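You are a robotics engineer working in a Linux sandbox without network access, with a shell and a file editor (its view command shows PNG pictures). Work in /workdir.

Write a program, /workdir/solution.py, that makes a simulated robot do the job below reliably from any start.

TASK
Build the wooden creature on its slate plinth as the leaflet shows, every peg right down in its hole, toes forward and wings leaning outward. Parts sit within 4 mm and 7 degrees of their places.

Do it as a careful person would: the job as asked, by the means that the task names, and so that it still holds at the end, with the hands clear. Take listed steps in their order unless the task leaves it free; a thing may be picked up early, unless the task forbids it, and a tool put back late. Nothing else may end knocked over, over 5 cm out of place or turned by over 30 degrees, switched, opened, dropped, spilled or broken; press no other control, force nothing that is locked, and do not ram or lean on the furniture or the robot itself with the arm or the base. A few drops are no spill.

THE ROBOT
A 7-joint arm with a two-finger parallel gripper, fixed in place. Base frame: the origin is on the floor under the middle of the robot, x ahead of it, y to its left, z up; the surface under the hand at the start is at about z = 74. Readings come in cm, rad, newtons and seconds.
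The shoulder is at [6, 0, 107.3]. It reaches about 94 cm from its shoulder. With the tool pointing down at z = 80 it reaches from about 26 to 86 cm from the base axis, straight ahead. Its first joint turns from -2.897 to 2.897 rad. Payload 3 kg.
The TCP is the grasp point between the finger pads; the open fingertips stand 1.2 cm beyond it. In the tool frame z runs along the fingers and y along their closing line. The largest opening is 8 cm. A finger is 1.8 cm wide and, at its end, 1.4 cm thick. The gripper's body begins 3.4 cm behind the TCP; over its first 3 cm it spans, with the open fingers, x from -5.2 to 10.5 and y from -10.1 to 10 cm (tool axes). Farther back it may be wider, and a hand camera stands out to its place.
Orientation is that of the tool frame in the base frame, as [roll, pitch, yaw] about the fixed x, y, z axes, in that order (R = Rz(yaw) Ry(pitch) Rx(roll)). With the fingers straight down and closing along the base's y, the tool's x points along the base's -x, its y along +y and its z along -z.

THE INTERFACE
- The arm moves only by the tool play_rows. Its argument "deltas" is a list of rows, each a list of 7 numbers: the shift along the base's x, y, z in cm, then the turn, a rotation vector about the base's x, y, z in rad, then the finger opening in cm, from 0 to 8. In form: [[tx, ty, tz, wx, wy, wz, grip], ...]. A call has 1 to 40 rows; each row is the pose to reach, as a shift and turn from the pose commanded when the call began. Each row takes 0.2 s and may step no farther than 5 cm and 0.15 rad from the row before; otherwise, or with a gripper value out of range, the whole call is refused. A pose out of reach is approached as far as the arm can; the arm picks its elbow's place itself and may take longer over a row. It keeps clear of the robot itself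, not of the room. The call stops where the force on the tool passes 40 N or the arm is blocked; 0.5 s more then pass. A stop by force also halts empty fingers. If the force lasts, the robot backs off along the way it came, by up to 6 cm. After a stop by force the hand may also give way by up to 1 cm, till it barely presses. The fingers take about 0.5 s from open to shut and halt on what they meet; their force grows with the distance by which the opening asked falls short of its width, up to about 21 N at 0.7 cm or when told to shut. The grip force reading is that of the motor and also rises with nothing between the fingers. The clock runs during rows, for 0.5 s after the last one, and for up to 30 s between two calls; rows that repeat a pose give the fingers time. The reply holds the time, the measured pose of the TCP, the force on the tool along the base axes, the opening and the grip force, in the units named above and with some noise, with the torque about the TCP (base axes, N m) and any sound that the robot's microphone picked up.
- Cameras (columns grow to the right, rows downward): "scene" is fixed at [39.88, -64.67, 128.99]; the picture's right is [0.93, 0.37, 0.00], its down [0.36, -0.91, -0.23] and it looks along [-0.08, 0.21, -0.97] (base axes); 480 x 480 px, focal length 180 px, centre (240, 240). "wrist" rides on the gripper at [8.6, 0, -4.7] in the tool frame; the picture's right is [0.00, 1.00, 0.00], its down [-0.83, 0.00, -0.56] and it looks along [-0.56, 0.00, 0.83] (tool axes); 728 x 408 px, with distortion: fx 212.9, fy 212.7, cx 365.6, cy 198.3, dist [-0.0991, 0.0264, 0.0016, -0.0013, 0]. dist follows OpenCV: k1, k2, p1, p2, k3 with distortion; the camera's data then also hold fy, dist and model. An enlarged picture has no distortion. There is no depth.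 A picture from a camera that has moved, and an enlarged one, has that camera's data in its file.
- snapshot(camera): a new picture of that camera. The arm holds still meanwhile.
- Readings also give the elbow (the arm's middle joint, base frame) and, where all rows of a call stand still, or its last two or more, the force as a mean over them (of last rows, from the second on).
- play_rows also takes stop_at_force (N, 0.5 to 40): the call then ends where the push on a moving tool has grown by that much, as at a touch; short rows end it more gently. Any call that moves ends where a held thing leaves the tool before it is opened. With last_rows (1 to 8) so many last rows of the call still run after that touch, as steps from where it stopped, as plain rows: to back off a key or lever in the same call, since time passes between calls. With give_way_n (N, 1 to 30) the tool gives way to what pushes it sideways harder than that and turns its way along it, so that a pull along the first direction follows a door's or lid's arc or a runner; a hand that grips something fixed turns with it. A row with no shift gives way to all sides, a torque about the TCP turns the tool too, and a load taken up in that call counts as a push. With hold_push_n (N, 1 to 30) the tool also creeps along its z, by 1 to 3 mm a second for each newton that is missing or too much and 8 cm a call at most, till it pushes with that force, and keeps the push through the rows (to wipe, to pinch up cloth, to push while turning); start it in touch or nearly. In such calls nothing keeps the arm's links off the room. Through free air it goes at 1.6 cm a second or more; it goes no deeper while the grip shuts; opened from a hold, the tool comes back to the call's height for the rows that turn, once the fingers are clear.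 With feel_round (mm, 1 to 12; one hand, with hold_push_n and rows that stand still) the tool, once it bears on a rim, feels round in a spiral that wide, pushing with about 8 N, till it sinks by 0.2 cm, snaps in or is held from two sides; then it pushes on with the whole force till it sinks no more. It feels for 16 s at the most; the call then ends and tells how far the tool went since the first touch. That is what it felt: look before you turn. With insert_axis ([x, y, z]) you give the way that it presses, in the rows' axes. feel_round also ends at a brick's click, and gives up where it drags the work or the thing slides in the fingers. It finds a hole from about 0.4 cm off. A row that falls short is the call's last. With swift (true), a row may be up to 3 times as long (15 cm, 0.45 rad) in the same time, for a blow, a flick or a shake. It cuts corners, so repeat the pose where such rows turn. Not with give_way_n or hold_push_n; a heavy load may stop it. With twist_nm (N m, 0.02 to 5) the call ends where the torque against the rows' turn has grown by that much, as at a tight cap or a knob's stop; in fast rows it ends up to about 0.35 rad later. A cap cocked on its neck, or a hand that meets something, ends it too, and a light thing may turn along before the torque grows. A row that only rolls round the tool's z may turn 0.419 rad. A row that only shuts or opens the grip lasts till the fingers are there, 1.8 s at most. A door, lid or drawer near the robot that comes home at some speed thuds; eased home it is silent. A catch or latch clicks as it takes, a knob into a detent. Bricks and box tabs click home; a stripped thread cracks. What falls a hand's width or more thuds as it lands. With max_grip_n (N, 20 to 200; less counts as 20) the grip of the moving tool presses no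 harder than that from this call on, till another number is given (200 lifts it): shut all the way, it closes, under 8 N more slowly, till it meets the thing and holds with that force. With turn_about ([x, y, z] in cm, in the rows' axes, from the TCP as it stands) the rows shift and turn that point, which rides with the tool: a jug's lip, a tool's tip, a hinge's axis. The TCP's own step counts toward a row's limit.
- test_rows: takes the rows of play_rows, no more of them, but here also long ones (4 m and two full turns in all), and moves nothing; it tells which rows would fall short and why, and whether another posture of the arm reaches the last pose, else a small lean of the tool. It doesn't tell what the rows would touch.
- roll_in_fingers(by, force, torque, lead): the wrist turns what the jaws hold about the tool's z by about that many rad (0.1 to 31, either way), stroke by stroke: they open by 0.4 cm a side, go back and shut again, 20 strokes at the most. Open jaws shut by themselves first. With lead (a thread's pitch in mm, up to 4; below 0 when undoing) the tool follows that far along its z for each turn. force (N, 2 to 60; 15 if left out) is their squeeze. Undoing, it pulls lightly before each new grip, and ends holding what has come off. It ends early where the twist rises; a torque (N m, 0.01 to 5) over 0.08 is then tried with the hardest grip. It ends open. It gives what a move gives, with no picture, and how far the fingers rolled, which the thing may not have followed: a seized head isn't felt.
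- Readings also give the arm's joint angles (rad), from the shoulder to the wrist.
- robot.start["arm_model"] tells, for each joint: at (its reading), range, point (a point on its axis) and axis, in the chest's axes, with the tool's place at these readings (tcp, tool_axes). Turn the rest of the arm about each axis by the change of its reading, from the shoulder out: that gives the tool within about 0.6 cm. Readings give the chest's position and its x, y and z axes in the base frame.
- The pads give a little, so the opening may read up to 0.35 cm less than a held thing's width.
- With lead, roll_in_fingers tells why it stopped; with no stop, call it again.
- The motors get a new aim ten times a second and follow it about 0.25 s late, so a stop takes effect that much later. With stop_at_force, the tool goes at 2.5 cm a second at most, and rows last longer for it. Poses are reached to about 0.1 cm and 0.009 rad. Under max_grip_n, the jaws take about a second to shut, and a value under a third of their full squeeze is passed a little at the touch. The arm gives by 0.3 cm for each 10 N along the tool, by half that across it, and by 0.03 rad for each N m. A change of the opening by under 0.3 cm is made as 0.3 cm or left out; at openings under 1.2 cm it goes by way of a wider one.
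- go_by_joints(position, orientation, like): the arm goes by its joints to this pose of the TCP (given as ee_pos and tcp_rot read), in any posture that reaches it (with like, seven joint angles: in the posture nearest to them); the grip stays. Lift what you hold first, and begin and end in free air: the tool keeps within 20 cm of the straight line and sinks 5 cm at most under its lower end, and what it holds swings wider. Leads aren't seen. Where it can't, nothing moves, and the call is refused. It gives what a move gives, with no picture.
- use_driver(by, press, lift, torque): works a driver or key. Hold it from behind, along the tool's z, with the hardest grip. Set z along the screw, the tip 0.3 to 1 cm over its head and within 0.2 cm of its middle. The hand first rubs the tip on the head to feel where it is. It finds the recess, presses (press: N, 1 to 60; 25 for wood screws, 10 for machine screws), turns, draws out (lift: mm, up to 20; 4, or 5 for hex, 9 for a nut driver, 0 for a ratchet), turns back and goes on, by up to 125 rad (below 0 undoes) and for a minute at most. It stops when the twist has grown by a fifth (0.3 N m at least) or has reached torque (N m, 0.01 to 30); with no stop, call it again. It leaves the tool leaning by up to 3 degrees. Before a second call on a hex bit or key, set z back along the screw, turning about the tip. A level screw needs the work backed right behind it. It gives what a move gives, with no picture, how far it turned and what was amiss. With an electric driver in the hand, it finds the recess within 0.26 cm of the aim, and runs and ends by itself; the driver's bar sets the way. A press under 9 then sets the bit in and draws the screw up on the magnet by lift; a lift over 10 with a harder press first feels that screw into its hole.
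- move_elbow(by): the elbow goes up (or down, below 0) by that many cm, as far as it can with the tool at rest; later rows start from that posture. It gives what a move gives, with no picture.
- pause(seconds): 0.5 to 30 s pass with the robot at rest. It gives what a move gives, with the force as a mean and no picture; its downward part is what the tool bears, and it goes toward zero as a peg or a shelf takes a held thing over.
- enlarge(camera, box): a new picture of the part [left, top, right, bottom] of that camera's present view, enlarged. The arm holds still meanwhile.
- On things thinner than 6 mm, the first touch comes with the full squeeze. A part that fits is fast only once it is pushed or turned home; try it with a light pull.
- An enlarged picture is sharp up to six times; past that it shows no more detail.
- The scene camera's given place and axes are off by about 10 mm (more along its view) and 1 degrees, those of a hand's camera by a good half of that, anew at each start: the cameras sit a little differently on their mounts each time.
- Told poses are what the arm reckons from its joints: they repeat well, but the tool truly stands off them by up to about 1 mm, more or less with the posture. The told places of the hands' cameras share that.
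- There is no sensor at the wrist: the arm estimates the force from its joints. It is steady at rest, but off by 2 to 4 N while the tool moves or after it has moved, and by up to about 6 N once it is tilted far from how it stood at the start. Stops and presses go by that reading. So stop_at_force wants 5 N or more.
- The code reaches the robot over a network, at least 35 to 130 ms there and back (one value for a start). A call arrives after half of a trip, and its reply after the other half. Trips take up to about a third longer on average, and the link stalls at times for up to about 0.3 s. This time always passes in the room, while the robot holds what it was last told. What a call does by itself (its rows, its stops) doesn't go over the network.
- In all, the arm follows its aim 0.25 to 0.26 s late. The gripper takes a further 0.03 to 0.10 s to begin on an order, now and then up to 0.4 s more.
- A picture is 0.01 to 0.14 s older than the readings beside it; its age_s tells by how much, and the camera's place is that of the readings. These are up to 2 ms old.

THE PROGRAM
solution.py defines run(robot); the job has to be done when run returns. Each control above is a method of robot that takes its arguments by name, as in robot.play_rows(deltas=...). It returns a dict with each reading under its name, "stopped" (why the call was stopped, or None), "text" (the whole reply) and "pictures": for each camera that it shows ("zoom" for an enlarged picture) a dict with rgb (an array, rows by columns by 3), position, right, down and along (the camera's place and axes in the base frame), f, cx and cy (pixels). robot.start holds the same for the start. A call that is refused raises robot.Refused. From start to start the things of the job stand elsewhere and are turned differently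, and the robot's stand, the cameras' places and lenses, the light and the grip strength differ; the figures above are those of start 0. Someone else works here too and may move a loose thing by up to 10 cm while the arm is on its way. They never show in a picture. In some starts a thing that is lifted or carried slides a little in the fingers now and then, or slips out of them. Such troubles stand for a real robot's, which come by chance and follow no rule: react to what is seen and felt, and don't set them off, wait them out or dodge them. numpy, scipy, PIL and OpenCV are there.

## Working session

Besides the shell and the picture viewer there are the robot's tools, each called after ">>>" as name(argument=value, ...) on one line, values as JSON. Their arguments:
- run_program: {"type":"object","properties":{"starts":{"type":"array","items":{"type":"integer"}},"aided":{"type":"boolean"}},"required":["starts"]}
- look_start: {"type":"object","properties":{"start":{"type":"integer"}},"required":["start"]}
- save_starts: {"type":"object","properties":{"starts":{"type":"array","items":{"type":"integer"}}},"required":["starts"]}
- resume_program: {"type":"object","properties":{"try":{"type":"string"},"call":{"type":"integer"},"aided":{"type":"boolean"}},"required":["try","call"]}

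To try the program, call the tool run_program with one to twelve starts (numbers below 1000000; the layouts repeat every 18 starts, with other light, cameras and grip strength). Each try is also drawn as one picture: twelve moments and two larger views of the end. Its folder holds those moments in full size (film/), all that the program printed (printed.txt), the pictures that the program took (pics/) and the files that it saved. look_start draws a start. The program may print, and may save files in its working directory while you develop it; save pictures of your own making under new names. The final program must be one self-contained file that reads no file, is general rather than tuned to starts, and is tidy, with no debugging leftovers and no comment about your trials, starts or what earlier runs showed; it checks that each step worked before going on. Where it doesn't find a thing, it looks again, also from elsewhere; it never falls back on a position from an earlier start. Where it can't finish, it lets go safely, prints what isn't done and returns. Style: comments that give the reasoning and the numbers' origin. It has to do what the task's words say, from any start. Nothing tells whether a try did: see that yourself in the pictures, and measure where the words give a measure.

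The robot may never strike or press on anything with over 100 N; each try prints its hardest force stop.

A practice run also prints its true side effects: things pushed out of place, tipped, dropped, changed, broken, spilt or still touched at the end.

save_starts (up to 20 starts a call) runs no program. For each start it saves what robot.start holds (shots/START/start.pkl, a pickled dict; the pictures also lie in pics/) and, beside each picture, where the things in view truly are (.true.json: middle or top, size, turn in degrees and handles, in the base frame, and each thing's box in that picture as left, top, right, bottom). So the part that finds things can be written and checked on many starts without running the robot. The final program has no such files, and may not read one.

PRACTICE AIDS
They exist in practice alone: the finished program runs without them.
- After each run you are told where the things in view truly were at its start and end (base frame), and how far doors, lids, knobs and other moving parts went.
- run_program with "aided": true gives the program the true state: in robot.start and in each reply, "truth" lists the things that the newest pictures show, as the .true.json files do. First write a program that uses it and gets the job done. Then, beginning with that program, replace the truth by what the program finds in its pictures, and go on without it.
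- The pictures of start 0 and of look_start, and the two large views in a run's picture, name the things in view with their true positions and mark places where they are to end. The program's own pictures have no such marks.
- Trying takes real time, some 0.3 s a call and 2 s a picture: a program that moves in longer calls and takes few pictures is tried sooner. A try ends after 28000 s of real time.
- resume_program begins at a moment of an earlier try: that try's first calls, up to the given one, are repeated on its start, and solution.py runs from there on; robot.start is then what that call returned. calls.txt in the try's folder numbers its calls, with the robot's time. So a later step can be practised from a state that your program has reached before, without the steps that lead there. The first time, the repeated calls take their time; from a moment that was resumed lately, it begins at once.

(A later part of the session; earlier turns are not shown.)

```bash
cd /workdir; cat dev/src/60_workshop.py
```

```text
# ---------------------------------------------------------------------------- what is where

def usual(shape, T):
    """Where two poses look alike, these parts are more likely to be upright."""
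    return 0.85 if shape in (BODY, HEAD, TAIL, RED_CREST, ORANGE_CREST) and T[2, 2] < 0.8 else 1.0


def plainest(shape, T, board):
    """Of the poses in which a horn or the ruff is just the same, the one nearest to the way its model lies."""
    if shape is HORN:
        return T @ pose(R=turn((np.arctan2(*-T[2, 1::-1]) - np.arctan2(*shape.rests[0][1::-1])) * EZ))
    if shape is RUFF:
        upright = T @ pose(2 * shape.middle, turn(np.pi * EX)) if T[2, 2] < 0 else T
        quarters = np.round((heading(board) - heading(upright)) / (np.pi / 2))
        return upright @ pose(R=turn(quarters * np.pi / 2 * EZ))
    return T


class Workshop:
    """The robot's picture of the board and the parts, kept up to date by looking."""

    def __init__(self, robot):
        self.arm = Arm(robot)
        self.camera = Camera(self.arm)
        self.parts, self.calibrated, self.shaken = [], False, False

    def set_board(self, board):
        self.board, self.holders, self.surroundings = board, board_fittings(board), Thing(SURROUNDINGS, board)
        self.plinth = Thing(PLINTH, shifted(board, PLINTH_HEIGHT * EZ))
        self.move_board(np.eye(4))

    def move_board(self, change):
        """Notes that the board has moved, with its holders and what stands in them."""
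        self.board = change @ self.board
        for holder, moved in zip(self.holders, board_fittings(self.board)):
            holder.T = moved.T
        for part in self.parts:
            part.T = change @ part.T if part.into in self.holders else part.T
        self.furniture = Heights(self.board, [Thing(BOARD, self.board), self.surroundings, *self.holders])

    def creature(self):
        return [self.plinth, *(part for part in self.parts if part.seat)]

    def creature_middle(self):
        corners = np.vstack([carry(thing.T, thing.shape.corners) for thing in self.creature()])
        return (corners.min(0) + corners.max(0)) / 2

    def things(self, without=None):
        return [thing for thing in (self.plinth, *self.holders, *self.parts) if thing is not without]

    def heights(self, without=None):
        return self.furniture.plus([thing for thing in (self.plinth, *self.parts) if thing is not without])

    def floor(self, points):
        """The height of table, mat or plinth under these places."""
        x, y, _ = carry(inverse(self.board), points).T
        on_mat = (x > BOARD_X[0]) & (x < BOARD_X[1]) & (y > BOARD_Y[0]) & (y < BOARD_Y[1])
        on_plinth = np.all(np.abs(carry(inverse(self.plinth.T), points)[..., :2]) < (8.5, 4.8), axis=-1)
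        return np.where(on_plinth, MAT + PLINTH_HEIGHT, np.where(on_mat, MAT, TABLE))

    def unexplored(self):
        """Until the parts are found, the tallest one (the tail in its holder) may be anywhere."""
        anywhere = Shape("parts", "any").box((-50, 50), (-30, 40), (0, 10.5)).done(10.0)
        return self.heights().plus([Thing(anywhere, self.board)])

    def board_views(self):
        """Wide pictures, first the one at hand, then from high up all around."""
        yield View(self.arm.robot.start["pictures"]["scene"])
        for azimuth in (0, -0.7, 0.7, -1.4, 1.4):
            self.arm.move(shifted(self.arm.T, (115 - self.arm.T[2, 3]) * EZ), 4)
            self.arm.move(pose(Kinematics.SHOULDER + 48 * level(azimuth) + 8 * EZ, turn(azimuth * EZ) @ DOWN), 4)
            yield View(self.arm.robot.snapshot(camera="wrist")["pictures"]["wrist"])

    def find_plinth(self):
        """Finds the board, then calibrates the wrist camera on the plinth's edges and holes."""
        for wide in self.board_views():
            board, score = find_board(wide)
            if score < 0.7:
                continue
            self.set_board(board)
            target, heights = self.plinth.T[:3, 3], self.unexplored()
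            view = self.camera.look(target, slanting(radial(target), 0.2), 26, 13, heights)
            plinth, score = find_plinth(view, self.plinth.T, 6) if view else (None, 0)
            if score > 0.12:
                break
        else:
            raise Trouble("the plinth is not to be seen")
        mat = view.project(carry(plinth, np.stack(np.broadcast_arrays(
            np.arange(-18, 18.0)[:, None], np.arange(-14, -6.0), -PLINTH_HEIGHT), -1)))[0]
        self.camera.grey = np.median(view.sample(mat, view.raw)[view.shows(mat)], 0)
        view.balance(self.camera.grey)
        self.set_board(shifted(plinth, -PLINTH_HEIGHT * EZ))
        views, target = [], plinth[:3, 3]
        # Sideways steps show how the camera is turned, turns of the hand where it sits: (yaw, pitch, azimuth, tilt).
        for yaw, pitch, azimuth, tilt in (
                (0, 0, 1.2, 0.6), (0, 0, -1.2, 0.6), (0, -0.3, 0, 0.85), (1.5, 0, 1.5, 0.3),
                (1.5, 0.5, 0, 0.3), (-1.5, 0.4, -1.5, 0), (-1.5, -0.25, -1.5, 0.7), (0, 0, 0, 0.4)):
            if view:
                near, score = find_plinth(view, plinth, 2)
                near, agree = fit(PLINTH, near, [view], spread=(1, 1, 1, 0.02, 0.02, 0.1))
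                if agree > 0.4:
                    views.append((view, inverse(view.T) @ near))
                    self.camera.mount, plinth = calibrate(views, plinth, self.camera.mount)
            R = turn((radial(target) + yaw) * EZ) @ turn(pitch * EY) @ DOWN
            view = self.camera.look(target, slanting(radial(target) + azimuth, tilt), 17, 9, heights, [R])
        if len(views) < 4:
            raise Trouble("the camera could not be calibrated")
        self.set_board(shifted(plinth, -PLINTH_HEIGHT * EZ))
        self.calibrated = True

    def displace(self, thing, change):
        """Notes that a holder or a piece of the creature has moved; the creature moves as one with its plinth."""
        for moved in [thing] if thing.takes else self.creature():
            moved.T = change @ moved.T

    def follow(self):
        """Finds the creature and the board anew, for both stand loose. If one has slid, the parts may have, too."""
        target = self.plinth.T[:3, 3]
        self.arm.rise(MAT + 18, self.heights())     # clear of the unexplored layer, even with the hand on its side
        views = [view for azimuth in (0.9, -0.9) for view in [self.camera.look(
            target, slanting(radial(target) + azimuth, 0.4), 38, 20, self.unexplored())] if view]
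        for things, others, within in ((self.creature(), [], 10),
                                       ([Thing(BOARD, self.board), *self.holders], self.creature(), 6)):
            change = find_slid(things, views, others, within) if views else np.eye(4)
            corners = carry(things[0].T, things[0].shape.corners)
            log("FOLLOW", things[0].shape.name, np.linalg.norm(carry(change, corners) - corners, axis=1).max().round(2))  # DEV
            # Less than 0.4 cm may be the error of these far views.
            if np.linalg.norm(carry(change, corners) - corners, axis=1).max() > 0.4:
                self.shaken = True
                self.displace(self.plinth, change) if things[0] is self.plinth else self.move_board(change)
        if self.shaken:
            views = self.close_views(self.creature_middle(), 11)
            self.displace(self.plinth, find_slid(self.creature(), views, [], 0.6))

    def wide_views(self, targets, azimuth=0.0):
        """A picture of 15 cm to all sides of each target."""
        heights, views = self.unexplored(), []
        for target in targets:
            tilt = 0.45 if azimuth else 0.35 if np.linalg.norm(target[:2]) > 65 else 0.1
            turns = [turn((heading(self.board) - np.pi / 2) * EZ) @ turn(pitch * EY) @ DOWN for pitch in (0.25, 0)]
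            sight = slanting(radial(target) + azimuth, tilt)
            views.append(self.camera.look(target, sight, 28, 15, heights, turns)
                         or self.camera.look(target, sight, 28, 15, heights))
        return [view for view in views if view]

    def survey_views(self, azimuth=0.0):
        """Overlapping pictures of the board and of the table around it."""
        return self.wide_views(carry(self.board, [(x, y, 0) for x, y in (
            (-30, 8), (-30, -15), (0, -15), (30, -15), (30, 8), (15, 24), (-15, 24))]), azimuth)

    def close_views(self, target, field, count=3):
        """Pictures of a place from well apart, out of those that the arm can get."""
        heights, views = self.heights(), []
        sights = [(1.45, 0.55), (0, 0.75), (-1.45, 0.55), (0.7, 0.7), (-0.7, 0.7), (0, 0.2), (2.6, 0.4), (-2.6, 0.4)]
        if (target - self.arm.T[:3, 3]) @ level(radial(target) + np.pi / 2) < 0:
            sights[0], sights[2] = sights[2], sights[0]
        for azimuth, tilt in sights:
            if len(views) < count:
                views += filter(None, [self.camera.look(target, slanting(radial(target) + azimuth, tilt),
                                                        max(14, 1.7 * field + 3), field, heights)])
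        if not views:
            raise Trouble("the camera can't get near enough")
        return views

    def spots(self, view, colour, known):
        """Where the view shows paint of this colour that the known things do not account for."""
        cm = view.f / (view.T[2, 3] - MAT)
        mask = view.mask(colour) * ~view.covered([*known, *view.blockers], int(0.4 * cm))
        mask = cv2.GaussianBlur(mask, (0, 0), 0.45 * cm)
        rows, columns = np.nonzero((mask > 0.4) & (mask >= cv2.dilate(mask, np.ones((int(2.5 * cm) | 1,) * 2))))
        places = view.on_level(np.c_[columns, rows], MAT + 1)
        # The leaflet, the shirt and the books carry pictures of the creature.
        free = (self.furniture.top(places) < MAT + 2.2) & (np.linalg.norm(places - view.T[:3, 3], axis=1) < 48)
        return thinned(places[free], 1.5)

    def recognise(self, shapes, spot, views, others, hints=(), within=0):
        """For each of the shapes, its best fit near the spot, as (score, Thing); the best first.

        hints are things that may well be there. With within, it may be so far from the spot, and need not lie flat.
        """
        def merit(view):
            pixel, depth = view.project(spot)
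            return view.shows(pixel, 2 * view.f / depth) * view.f / depth * unit(view.T[:3, 3] - spot)[2] ** 2

        views = sorted((view for view in views if view.shows(view.project(spot)[0])), key=merit, reverse=True)[:3]
        if not views:
            return []
        floor, perch = float(self.floor(spot)), float(self.furniture.top(spot, -1))
        floors = [floor] + [perch] * (shapes[0] in WINGS and perch > floor + 1)      # a wing may lie on top of a holder
        if within:
            guesses = [(score, Thing(shape, T)) for shape in shapes
                       for score, T in tumbled_guesses(views, shape, spot, within, others, self.furniture.plus(others))]
        else:
            guesses = [(score * usual(shape, T), Thing(shape, T)) for shape in shapes for z in floors
                       for score, T in lying_guesses(views[0], shape, spot, z)]
        guesses.sort(key=lambda guess: -guess[0])
        hints = [*hints, *(Thing(shape, holder.T, holder) for holder in self.holders for shape in shapes if shape in
                           holder.takes and np.linalg.norm(carry(holder.T, shape.middle)[:2] - spot[:2]) < 6)]
        best = {}
        for k, (promise, guess) in enumerate([(1, hint) for hint in hints] + guesses[:32]):
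            so_far = max([0, *(score for score, _ in best.values())])
            if promise < 0.3 or so_far > 0.65 and (k > len(hints) + 6 or promise < guesses[0][0] - 0.2):
                break
            score, thing = self.refit(guess, views, others, (0.7, 0.4, 0.25, 0.15))
            if score > best.get(guess.shape, (0,))[0]:
                best[guess.shape] = score, thing
        return sorted(best.values(), key=lambda b: -b[0])

    def refit(self, guess, views, others, reaches):
        """Fits a loose part; gives the score and the part anew."""
        if guess.into:
            T, agree = fit(guess.shape, guess.T, views, others, reaches, (0.2, 0.2, 0.07, 0.02, 0.02, 0.04),
                           frame=guess.T)
        else:
            T, agree = fit(guess.shape, guess.T, views, others, reaches, (1, 1, 0.7, 0.2, 0.2, 0.3), floor=self.floor)
        thing, skin = Thing(guess.shape, T, guess.into), carry(T, guess.shape.skin(0.4))
        score = agree * paint_share(guess.shape, T, views, others) * usual(guess.shape, T)
        if not guess.into:      # it neither sinks into things nor floats above them
            gap = min([(skin[:, 2] - self.furniture.top(skin)).min(),
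                       *(outside(thing, other).min() for other in others)])
            off = max((self.floor(skin) - skin[:, 2]).max(), gap, 0)
            score /= 1 + off ** 2 + any(overlap(thing, other, -0.1) for other in others)
        return score, thing

    def examine(self, shapes, spot, field, others, hints=()):
        """Looks closely for one of the shapes within field cm of a spot; gives the part, or None, and the views."""
        views = self.close_views(spot, field)
        fits = self.recognise(shapes, spot, views, others, hints)
        if not fits or fits[0][0] < 0.65:
            fits += self.recognise(shapes, spot, views, others, within=max(field - 2, 3))
        log("inspect", spot.round(1), len(views), [(t.shape.name, round(float(s), 2)) for s, t in fits])  # DEV
        score, thing = max(fits, key=lambda f: f[0], default=(0, None))
        if score < (0.4 if shapes == [HORN] else 0.5):      # on the bare table, a horn's edges are faint
            return None, views
        thing.T = plainest(thing.shape, thing.T, self.board)
        return self.refit(thing, views, others, (0.15, 0.1))[1], views

    def lacking(self, parts):
        lacking = list(KIT)
        for thing in parts:
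            lacking.remove(thing.shape)
        return lacking

    def wanted(self, colours):
        return [shape for shape in dict.fromkeys(self.lacking(self.parts)) if shape.colour in colours]

    def take_stock(self, views, colour):
        """Adds the lacking parts of a colour that the views show clearly; gives the two likeliest other spots."""
        shapes, found, sure, tried = self.wanted([colour]), [], [], []
        for view in views if shapes else ():
            for spot in self.spots(view, colour, self.parts):
                pixel = np.round(view.project(spot)[0]).astype(int)
                if view.covered(sure, 3)[pixel[1], pixel[0]] or any(np.linalg.norm(spot - t) < 1.5 for _, t in tried):
                    continue
                fits = self.recognise(shapes, spot, views, self.things() + sure)
                tried.append((fits[0][0] if fits else 0, spot))
                found += fits
                sure += [thing for score, thing in fits[:1] if score > 0.65]
        for score, thing in sorted(found, key=lambda f: -f[0]):
            if (score > 0.5 and thing.shape in self.lacking(self.parts)
                    and not any(overlap(thing, other) for other in self.parts)):
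                thing.score = score  # DEV
                log("  finds", thing.shape.name, thing.middle.round(1), round(score, 2)) if score < 0.65 else None  # DEV
                self.parts.append(thing)
        doubtful = []
        for _, spot in sorted(tried, key=lambda t: -t[0]):
            known = [(part.middle, part.shape.radius) for part in self.parts if part.shape.colour == colour]
            if all(np.linalg.norm((spot - place)[:2]) > radius
                   for place, radius in known + [(other, 5) for other in doubtful]):
                doubtful.append(spot)
        return doubtful[:2]

    def update(self, views):
        """Forgets the loose parts that the views don't find in their places, and adds those that they do show.

        Gives the spots that are worth a closer look, with their colours.
        """
        for thing in [thing for thing in self.parts if not thing.seat]:
            others = self.things(without=thing)
            showing = [view for view in views if view.shows(view.project(carry(thing.T, thing.shape.corners))[0]).all()
                       and in_sight(view, thing.shape, thing.T, others)]
            if showing and self.refit(thing, showing, others, (0.2, 0.15))[0] < 0.45:
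                log("  forgets", thing.shape.name, thing.middle.round(1))  # DEV
                self.parts.remove(thing)
        return [(spot, [colour]) for colour in PAINTS for spot in self.take_stock(views, colour)]

    def search_views(self, lost):
        """Sets of pictures: around where a part was lost, then all over, then all over from the sides."""
        if lost and not self.shaken:
            yield [view for azimuth in (1.4, -1.4) for view in self.wide_views([np.r_[lost.middle[:2], MAT]], azimuth)]
        self.shaken = False
        yield from map(self.survey_views, (0, 1.3, -1.3))

    def search(self, lost=None):
        """Looks around until no part is lacking. A part that has fallen may also be caught on the creature."""
        doubts, examined = [(self.creature_middle(), PAINTS)] * bool(self.parts), []
        for views in self.search_views(lost):
            for spot, colours in doubts + self.update(views):
                shapes = self.wanted(colours)
                if shapes and all(np.linalg.norm(spot - other) > 2 for other in examined):
                    examined.append(spot)
                    field = 11 if colours is PAINTS else max(shape.radius for shape in shapes) + 3
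                    with contextlib.suppress(Trouble):      # a spot may be out of the camera's reach
                        hints = [lost] if lost and lost.shape in shapes else []
                        self.parts += filter(None, self.examine(shapes, spot, field, self.things(), hints)[:1])
            if not self.lacking(self.parts):
                break
        log("searched, lacking", [s.name for s in self.lacking(self.parts)])  # DEV
```

```bash
cd /workdir; ls runs | tail -8; d=$(ls -d runs/* | tail -1); ls $d; for t in $d/*; do echo $t; ls $t | head -20; done 2>/dev/null | head -60
```

```text
053_start410
053_start411
054_start412
054_start413
054_start414
054_start415
054_start416
054_start417
calls.txt
film
film.png
pics
printed.txt
solution.py
runs/054_start417/calls.txt
runs/054_start417/calls.txt
runs/054_start417/film
00_0s.png
01_40s.png
02_105s.png
03_162s.png
04_227s.png
05_316s.png
06_392s.png
07_536s.png
08_738s.png
09_912s.png
10_1070s.png
11_1237s.png
runs/054_start417/film.png
runs/054_start417/film.png
runs/054_start417/pics
000_scene.json
000_scene.png
000_wrist.json
000_wrist.png
003_zoom.json
003_zoom.png
007_zoom.json
007_zoom.png
010_zoom.json
010_zoom.png
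013_zoom.json
013_zoom.png
017_zoom.json
017_zoom.png
020_zoom.json
020_zoom.png
025_zoom.json
025_zoom.png
028_zoom.json
028_zoom.png
runs/054_start417/printed.txt
runs/054_start417/printed.txt
runs/054_start417/solution.py
runs/054_start417/solution.py
```

```bash
cd /workdir; sed -n 1,60p solution.py; cat dev/build.sh; ls dev
```

```text
"""Builds the wooden creature on its slate plinth, in the order of the leaflet.

Every part has a measured model. The wrist camera is calibrated on the plinth, the parts are
found by colour and their models are fitted to the pictures' edges. For each part a grasp is
chosen that is clear of everything both where it lies and where it goes; if there is none, the
part is first stood in its holder on the parts board or laid down anew. Its place in the fingers
is measured before it is set in, and its seat is checked afterwards.

Units: cm, rad, N. Poses are 4 x 4 matrices. A part's own frame has x toward the creature's nose,
y to its left and z up, and its origin is where the part bears on the one below it.
"""
import collections
import contextlib
import functools
import itertools

import cv2
import numpy as np
from scipy.ndimage import grey_dilation
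from scipy.optimize import least_squares
from scipy.spatial import ConvexHull
from scipy.spatial.transform import Rotation

EX, EY, EZ = np.eye(3)


class Trouble(Exception):
    """A step did not work; the caller may try it another way."""


# ---------------------------------------------------------------------------- geometry

def unit(v):
    v = np.asarray(v, float)
    return v / np.maximum(np.linalg.norm(v, axis=-1, keepdims=True), 1e-12)


def turn(vector):
    return cv2.Rodrigues(np.asarray(vector, float))[0]


def turn_vector(R):
    return Rotation.from_matrix(R).as_rotvec()


def turn_onto(a, b):
    """The shortest turn that takes direction a onto direction b."""
    axis = np.cross(a, b)
    if np.linalg.norm(axis) < 1e-9:
        axis = np.cross(a, np.eye(3)[np.argmin(np.abs(a))])
    return turn(unit(axis) * np.arccos(np.clip(np.dot(unit(a), unit(b)), -1, 1)))


def level(azimuth):
    return np.array([np.cos(azimuth), np.sin(azimuth), 0])


def pose(p=(0, 0, 0), R=np.eye(3)):
    T = np.eye(4)
    T[:3, :3], T[:3, 3] = R, p
#!/bin/bash
# build.sh [final|extra.py]
cd /workdir
if [ "$1" = final ]; then cat dev/src/*.py | grep -v '# DEV$' | cat -s | python -c "
import sys,re; s=sys.stdin.read(); s=re.sub(r'\n+(?=(class |def |# -----|@))(?<!\n\n\n)',lambda m:'\n\n\n' if len(m.group(0))>1 else m.group(0),s); s=re.sub(r'(# -{20,} .*)\n+',r'\1\n\n',s); sys.stdout.write(s)" > solution.py
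else cat dev/src/*.py dev/recorder.py > solution.py; [ -n "$1" ] && cat "$1" >> solution.py; fi
python -c "import ast;ast.parse(open('solution.py').read())" && wc -l solution.py
b1.py
b2.py
base.py
build.sh
c11.py
cal0.py
cal1.py
calls.py
colours.py
d1.py
d2.py
d3.py
d4.py
d5.py
d6.py
e.py
e1.py
e2.py
ed.py
f1.py
far.py
fb.py
final_041.py
final_052.py
fit_Hf1.pkl
fit_Hf2.pkl
fit_Hh1.pkl
fit_Hh2.pkl
fit_Hhorn1.pkl
fit_Hhorn2.pkl
fit_Hneck.pkl
fit_Horange.pkl
fit_Hred.pkl
fit_Htail.pkl
fit_Hw1.pkl
fit_Hw2.pkl
fit_body.pkl
fit_fleg.pkl
fit_head.pkl
fit_hleg.pkl
fit_horn.pkl
fit_neck.pkl
fit_neck2.pkl
fit_orange.pkl
fit_red.pkl
fit_ruff.pkl
fit_tail.pkl
fit_wing.pkl
free.py
g1.py
g10.py
g11.py
g9.py
h1.py
h2.py
h3.py
h4.py
h5.py
h6.py
h7.py
he3.npy
horns.pkl
i1.py
ih.py
ik1.py
ik2.py
ik3.py
ikdata.pkl
ikt.py
ins.py
j1.py
j2.py
j3.py
j4.py
j5.py
lay_0.pkl
lay_1.pkl
lay_12.pkl
lay_13.pkl
lay_14.pkl
lay_15.pkl
lay_16.pkl
lay_17.pkl
lay_2.pkl
lay_3.pkl
lay_4.pkl
lay_5.pkl
lay_6.pkl
lay_7.pkl
lay_8.pkl
lay_9.pkl
layouts.pkl
lg.sh
lib.py
lint.py
m1.py
mk.py
mont.py
p1.py
params0.py
pt1.py
recorder.py
rect.py
resume.py
rg.py
rough.py
rt.py
rt2.py
scene0.png
scene1.png
sf2.py
sf3.py
sf4.py
sf5.py
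sf6.py
shapefit.py
sheet.py
showcalls.py
src
src_bak_033
src_bak_036
src_bak_038
src_bak_039
st.py
stack.py
survey.pkl
sv.py
sv2.py
t.png
t1.png
t2.png
tight.py
tight2.py
top.py
tp.py
truths.py
truths.txt
truths2.py
v1.py
v10.py
v11.py
v12.py
v13.py
v2.py
v3.py
v4.py
v5.py
v6.py
v7.py
v8.py
v9.py
w1.py
w2.py
w3.py
w4.py
w5.py
why.py
wings.py
wings2.py
wrist0.png
wrist1.png
x_all.py
x_close.py
x_close2.py
x_close3.py
x_ids.py
x_lift.py
x_lim1.py
x_look.py
x_m.py
x_survey.py
x_tail.py
```

```bash
cd /workdir; head -12 runs/054_start416/printed.txt | cut -c1-200; sed -n 535,600p runs/054_start416/calls.txt | cut -c1-260; ls runs/054_start416/pics | grep png | awk -F_ '$1>=520 && $1<=600' | tr '\n' ' '; cat dev/mont.py; cat dev/resume.py; cat dev/recorder.py
```

```text
Setback: the arm was stopped on its way (stopped in row 6: the held thing left the tool; the commanded pose is now the measured one)
Setback: the tail does not go into its hole
Setback: the tail is not to be found
Setback: the red crest is not where it was
Setback: the body is not where it was
Setback: the body is not to be found
Setback: the body is not to be found
Setback: the body is not to be found
535 715.0 s play_rows
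536 719.0 s play_rows
537 736.2 s play_rows
538 736.3 s enlarge
539 738.1 s play_rows
540 739.3 s play_rows
541 741.7 s play_rows
542 741.9 s test_rows
543 747.6 s play_rows
544 748.7 s play_rows
545 750.1 s play_rows
546 752.4 s play_rows
547 752.5 s test_rows
548 754.0 s play_rows
549 754.2 s test_rows
550 756.8 s play_rows
551 756.9 s enlarge
552 757.2 s test_rows
553 760.4 s play_rows
554 761.3 s move_elbow
555 761.4 s enlarge
556 767.5 s test_rows
557 769.9 s play_rows
558 771.2 s move_elbow
559 771.3 s test_rows
560 772.3 s play_rows
561 772.5 s enlarge
562 772.6 s test_rows
563 775.0 s play_rows
564 775.1 s enlarge
565 775.2 s test_rows
566 777.6 s play_rows
567 777.7 s enlarge
568 778.6 s test_rows
569 780.8 s play_rows
570 780.9 s enlarge
571 781.0 s test_rows
572 782.8 s play_rows
573 783.7 s move_elbow
574 783.8 s enlarge
575 783.9 s test_rows
576 786.3 s play_rows
577 787.2 s move_elbow
578 787.3 s enlarge
579 787.4 s test_rows
580 789.8 s play_rows
581 789.9 s enlarge
582 790.0 s test_rows
583 792.2 s play_rows
584 792.3 s enlarge
585 792.4 s test_rows
586 794.2 s play_rows
587 794.3 s enlarge
588 794.5 s test_rows
589 796.9 s play_rows
590 798.3 s move_elbow
591 798.4 s enlarge
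592 801.7 s test_rows
593 804.1 s play_rows
594 804.2 s enlarge
595 804.4 s test_rows
596 806.4 s play_rows
597 806.5 s enlarge
598 806.6 s test_rows
599 808.4 s play_rows
600 808.5 s enlarge
522_zoom.png 528_zoom.png 532_zoom.png 539_zoom.png 548_zoom.png 551_zoom.png 560_zoom.png 563_zoom.png 568_zoom.png 571_zoom.png 575_zoom.png 578_zoom.png 583_zoom.png 596_zoom.png 600_zoom.png import cv2,glob,numpy as np,sys
# mont.py out cols scale rot files...
out,cols,sc,rot=sys.argv[1],int(sys.argv[2]),float(sys.argv[3]),int(sys.argv[4])
fs=sys.argv[5:]
ims=[]
for f in fs:
    i=cv2.imread(f)
    if rot: i=cv2.rotate(i,cv2.ROTATE_180)
    i=cv2.resize(i,(int(728*sc),int(408*sc)) if i.shape[1]!=i.shape[0] else (int(408*sc),int(408*sc)),interpolation=cv2.INTER_CUBIC if sc>1 else cv2.INTER_AREA)
    c=np.zeros((int(408*sc),int(728*sc),3),np.uint8); c[:i.shape[0],:i.shape[1]]=i
    cv2.putText(c,f.split('/')[-1][:-4],(3,14),0,0.5,(0,255,255),1)
    ims.append(c)
while len(ims)%cols: ims.append(np.zeros_like(ims[0]))
cv2.imwrite(out,np.vstack([np.hstack(ims[k:k+cols]) for k in range(0,len(ims),cols)]))
# resume.py RUN:START:CALL... [extra.py]: builds a solution.py that goes on from the last snapshot at or before each CALL (picked by the robot's time)
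from lib import *
import base64,zlib,os
sts=[]; extra=''
for a in sys.argv[1:]:
    if a.endswith('.py'): extra+=open(a).read(); continue
    n,c=a.rsplit(':',1); d=rundir(n); S=pickle.load(open(d+'/states.pkl','rb')); call=max(k for k in S if k<=int(c))
    t=next(float(l.split()[1]) for l in open(d+'/calls.txt') if l.split()[0]==str(call))
    start=dict(start_of(n)); start['pictures']={k:dict(p,rgb=None) for k,p in start['pictures'].items()}
    sts.append(dict(call=call,t=t,state=S[call],start=start,name=n)); print('resume at call',call,'of',d,'t',t)
open('/tmp/extra.py','w').write(f"\nSTATES = pickle.loads(zlib.decompress(base64.b64decode({base64.b64encode(zlib.compress(pickle.dumps(sts)))!r})))\n"+extra)
os.system('/workdir/dev/build.sh /tmp/extra.py')


# DEV ONLY
import pickle, time, traceback, base64, zlib
_run = run
STATE = None; STATES = []
_SEATS = [s for st in STEPS for s in st]
def dump_state(b):
    w = b.shop; T = w.things()
    return dict(board=w.board, plinth=w.plinth.T, mount=w.camera.mount, grey=w.camera.grey, told=w.camera.told, grip=float(w.arm.grip),
                parts=[(p.shape.name, p.T, T.index(p.into) if p.into in T else None, _SEATS.index(p.seat) if p.seat else None, b.checked[p]) for p in w.parts])
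def load_state(robot, d):
    w = Workshop(robot); w.calibrated = True; w.set_board(d['board']); w.plinth.T = d['plinth']
    w.camera.mount, w.camera.grey, w.camera.told, w.arm.grip = d['mount'], d['grey'], d['told'], d['grip']; S = {s.name: s for s in KIT}
    w.parts = [Thing(S[p[0]], p[1]) for p in d['parts']]; T = w.things(); b = Builder(w)
    for t, p in zip(w.parts, d['parts']):
        t.into, t.seat = None if p[2] is None else T[p[2]], None if p[3] is None else _SEATS[p[3]]
        b.checked[t] = 3 if p[4] is True else int(p[4])
    return b
class _Log:
    def __init__(s): s.n, s.k, s.f = 0, 0, open('rec.pkl', 'wb')
    def __len__(s): return s.n
    def append(s, x):
        if s.f.tell() > 30e6: s.f.close(); s.k += 1; s.f = open(f'rec_{s.k:02d}.pkl', 'wb')
        pickle.dump(x, s.f); s.f.flush(); s.n += 1
class _Rec:
    def __init__(s, r):
        s._r, s.start, s.Refused, s.states = r, r.start, r.Refused, {}
        if STATE:
            last = r.start; s.extra = 1
            s.start = dict(STATE['start'], **{k: last[k] for k in ('ee_pos','tcp_rot','joint angles','wrist_force','opening','stopped')}); s.start['pictures'] = {k: dict(p, rgb=np.zeros((408, 728, 3), 'u1')) for k, p in STATE['start']['pictures'].items()}
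        s.log = _Log(); [s.log.append(x) for x in [('start', {}, _Rec.pack(s.start))] + [('skip', {}, '')] * (STATE['call'] + s.extra if STATE else 0)]
    def snapshot(s, b): s.states[len(s.log) - 1] = dump_state(b); pickle.dump(s.states, open('states.pkl', 'wb'))
    @staticmethod
    def pack(rep):
        rep = dict(rep); rep['pictures'] = {k: dict(p, rgb=cv2.imencode('.png', p['rgb'], [16, 1])[1]) for k, p in (rep.get('pictures') or {}).items()}; return rep
    def __getattr__(s, n):
        def f(**kw):
            try: rep = getattr(s._r, n)(**kw)
            except s.Refused as e: s.log.append((n, kw, str(e))); log('    REFUSED', n, str(e)[:150]); raise
            s.log.append((n, kw, s.pack(rep)))
            for line in rep['text'].split('\n'):
                if 'leant' in line or 'sound' in line or 'heard' in line: log('    !!', line[:150])
            return rep
        return f
def run(robot):
    global STATE
    if STATES:
        robot.start = robot.pause(seconds=0.5); STATE = min(STATES, key=lambda s: abs(s['t'] + 2 - robot.start['t'])); print('resumed', STATE['name'], STATE['call'], round(robot.start['t'] - STATE['t'], 1))
    r = _Rec(robot); globals()['REC'] = r; t0 = time.time(); c0 = time.process_time()
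    try:
        if STATE:
            b = load_state(r, STATE['state']); globals().get('resumed', Builder.build)(b); print('left', [s[0].name for st in b.open_seats() for s in st])
        else: _run(r)
    except Exception: traceback.print_exc(file=sys.stdout, limit=-4); traceback.print_exc(file=LOG)
    finally:
        import resource; print('wall', round(time.time() - t0), 'cpu', round(time.process_time() - c0), 'MB', resource.getrusage(0).ru_maxrss // 1024)
_take = Hand.take
GRASPS = []
def _logged_take(self, views):
    try: return _take(self, views)
    finally: pickle.dump(GRASPS, open('grasps.pkl', 'wb'))
Hand.take = _logged_take
```

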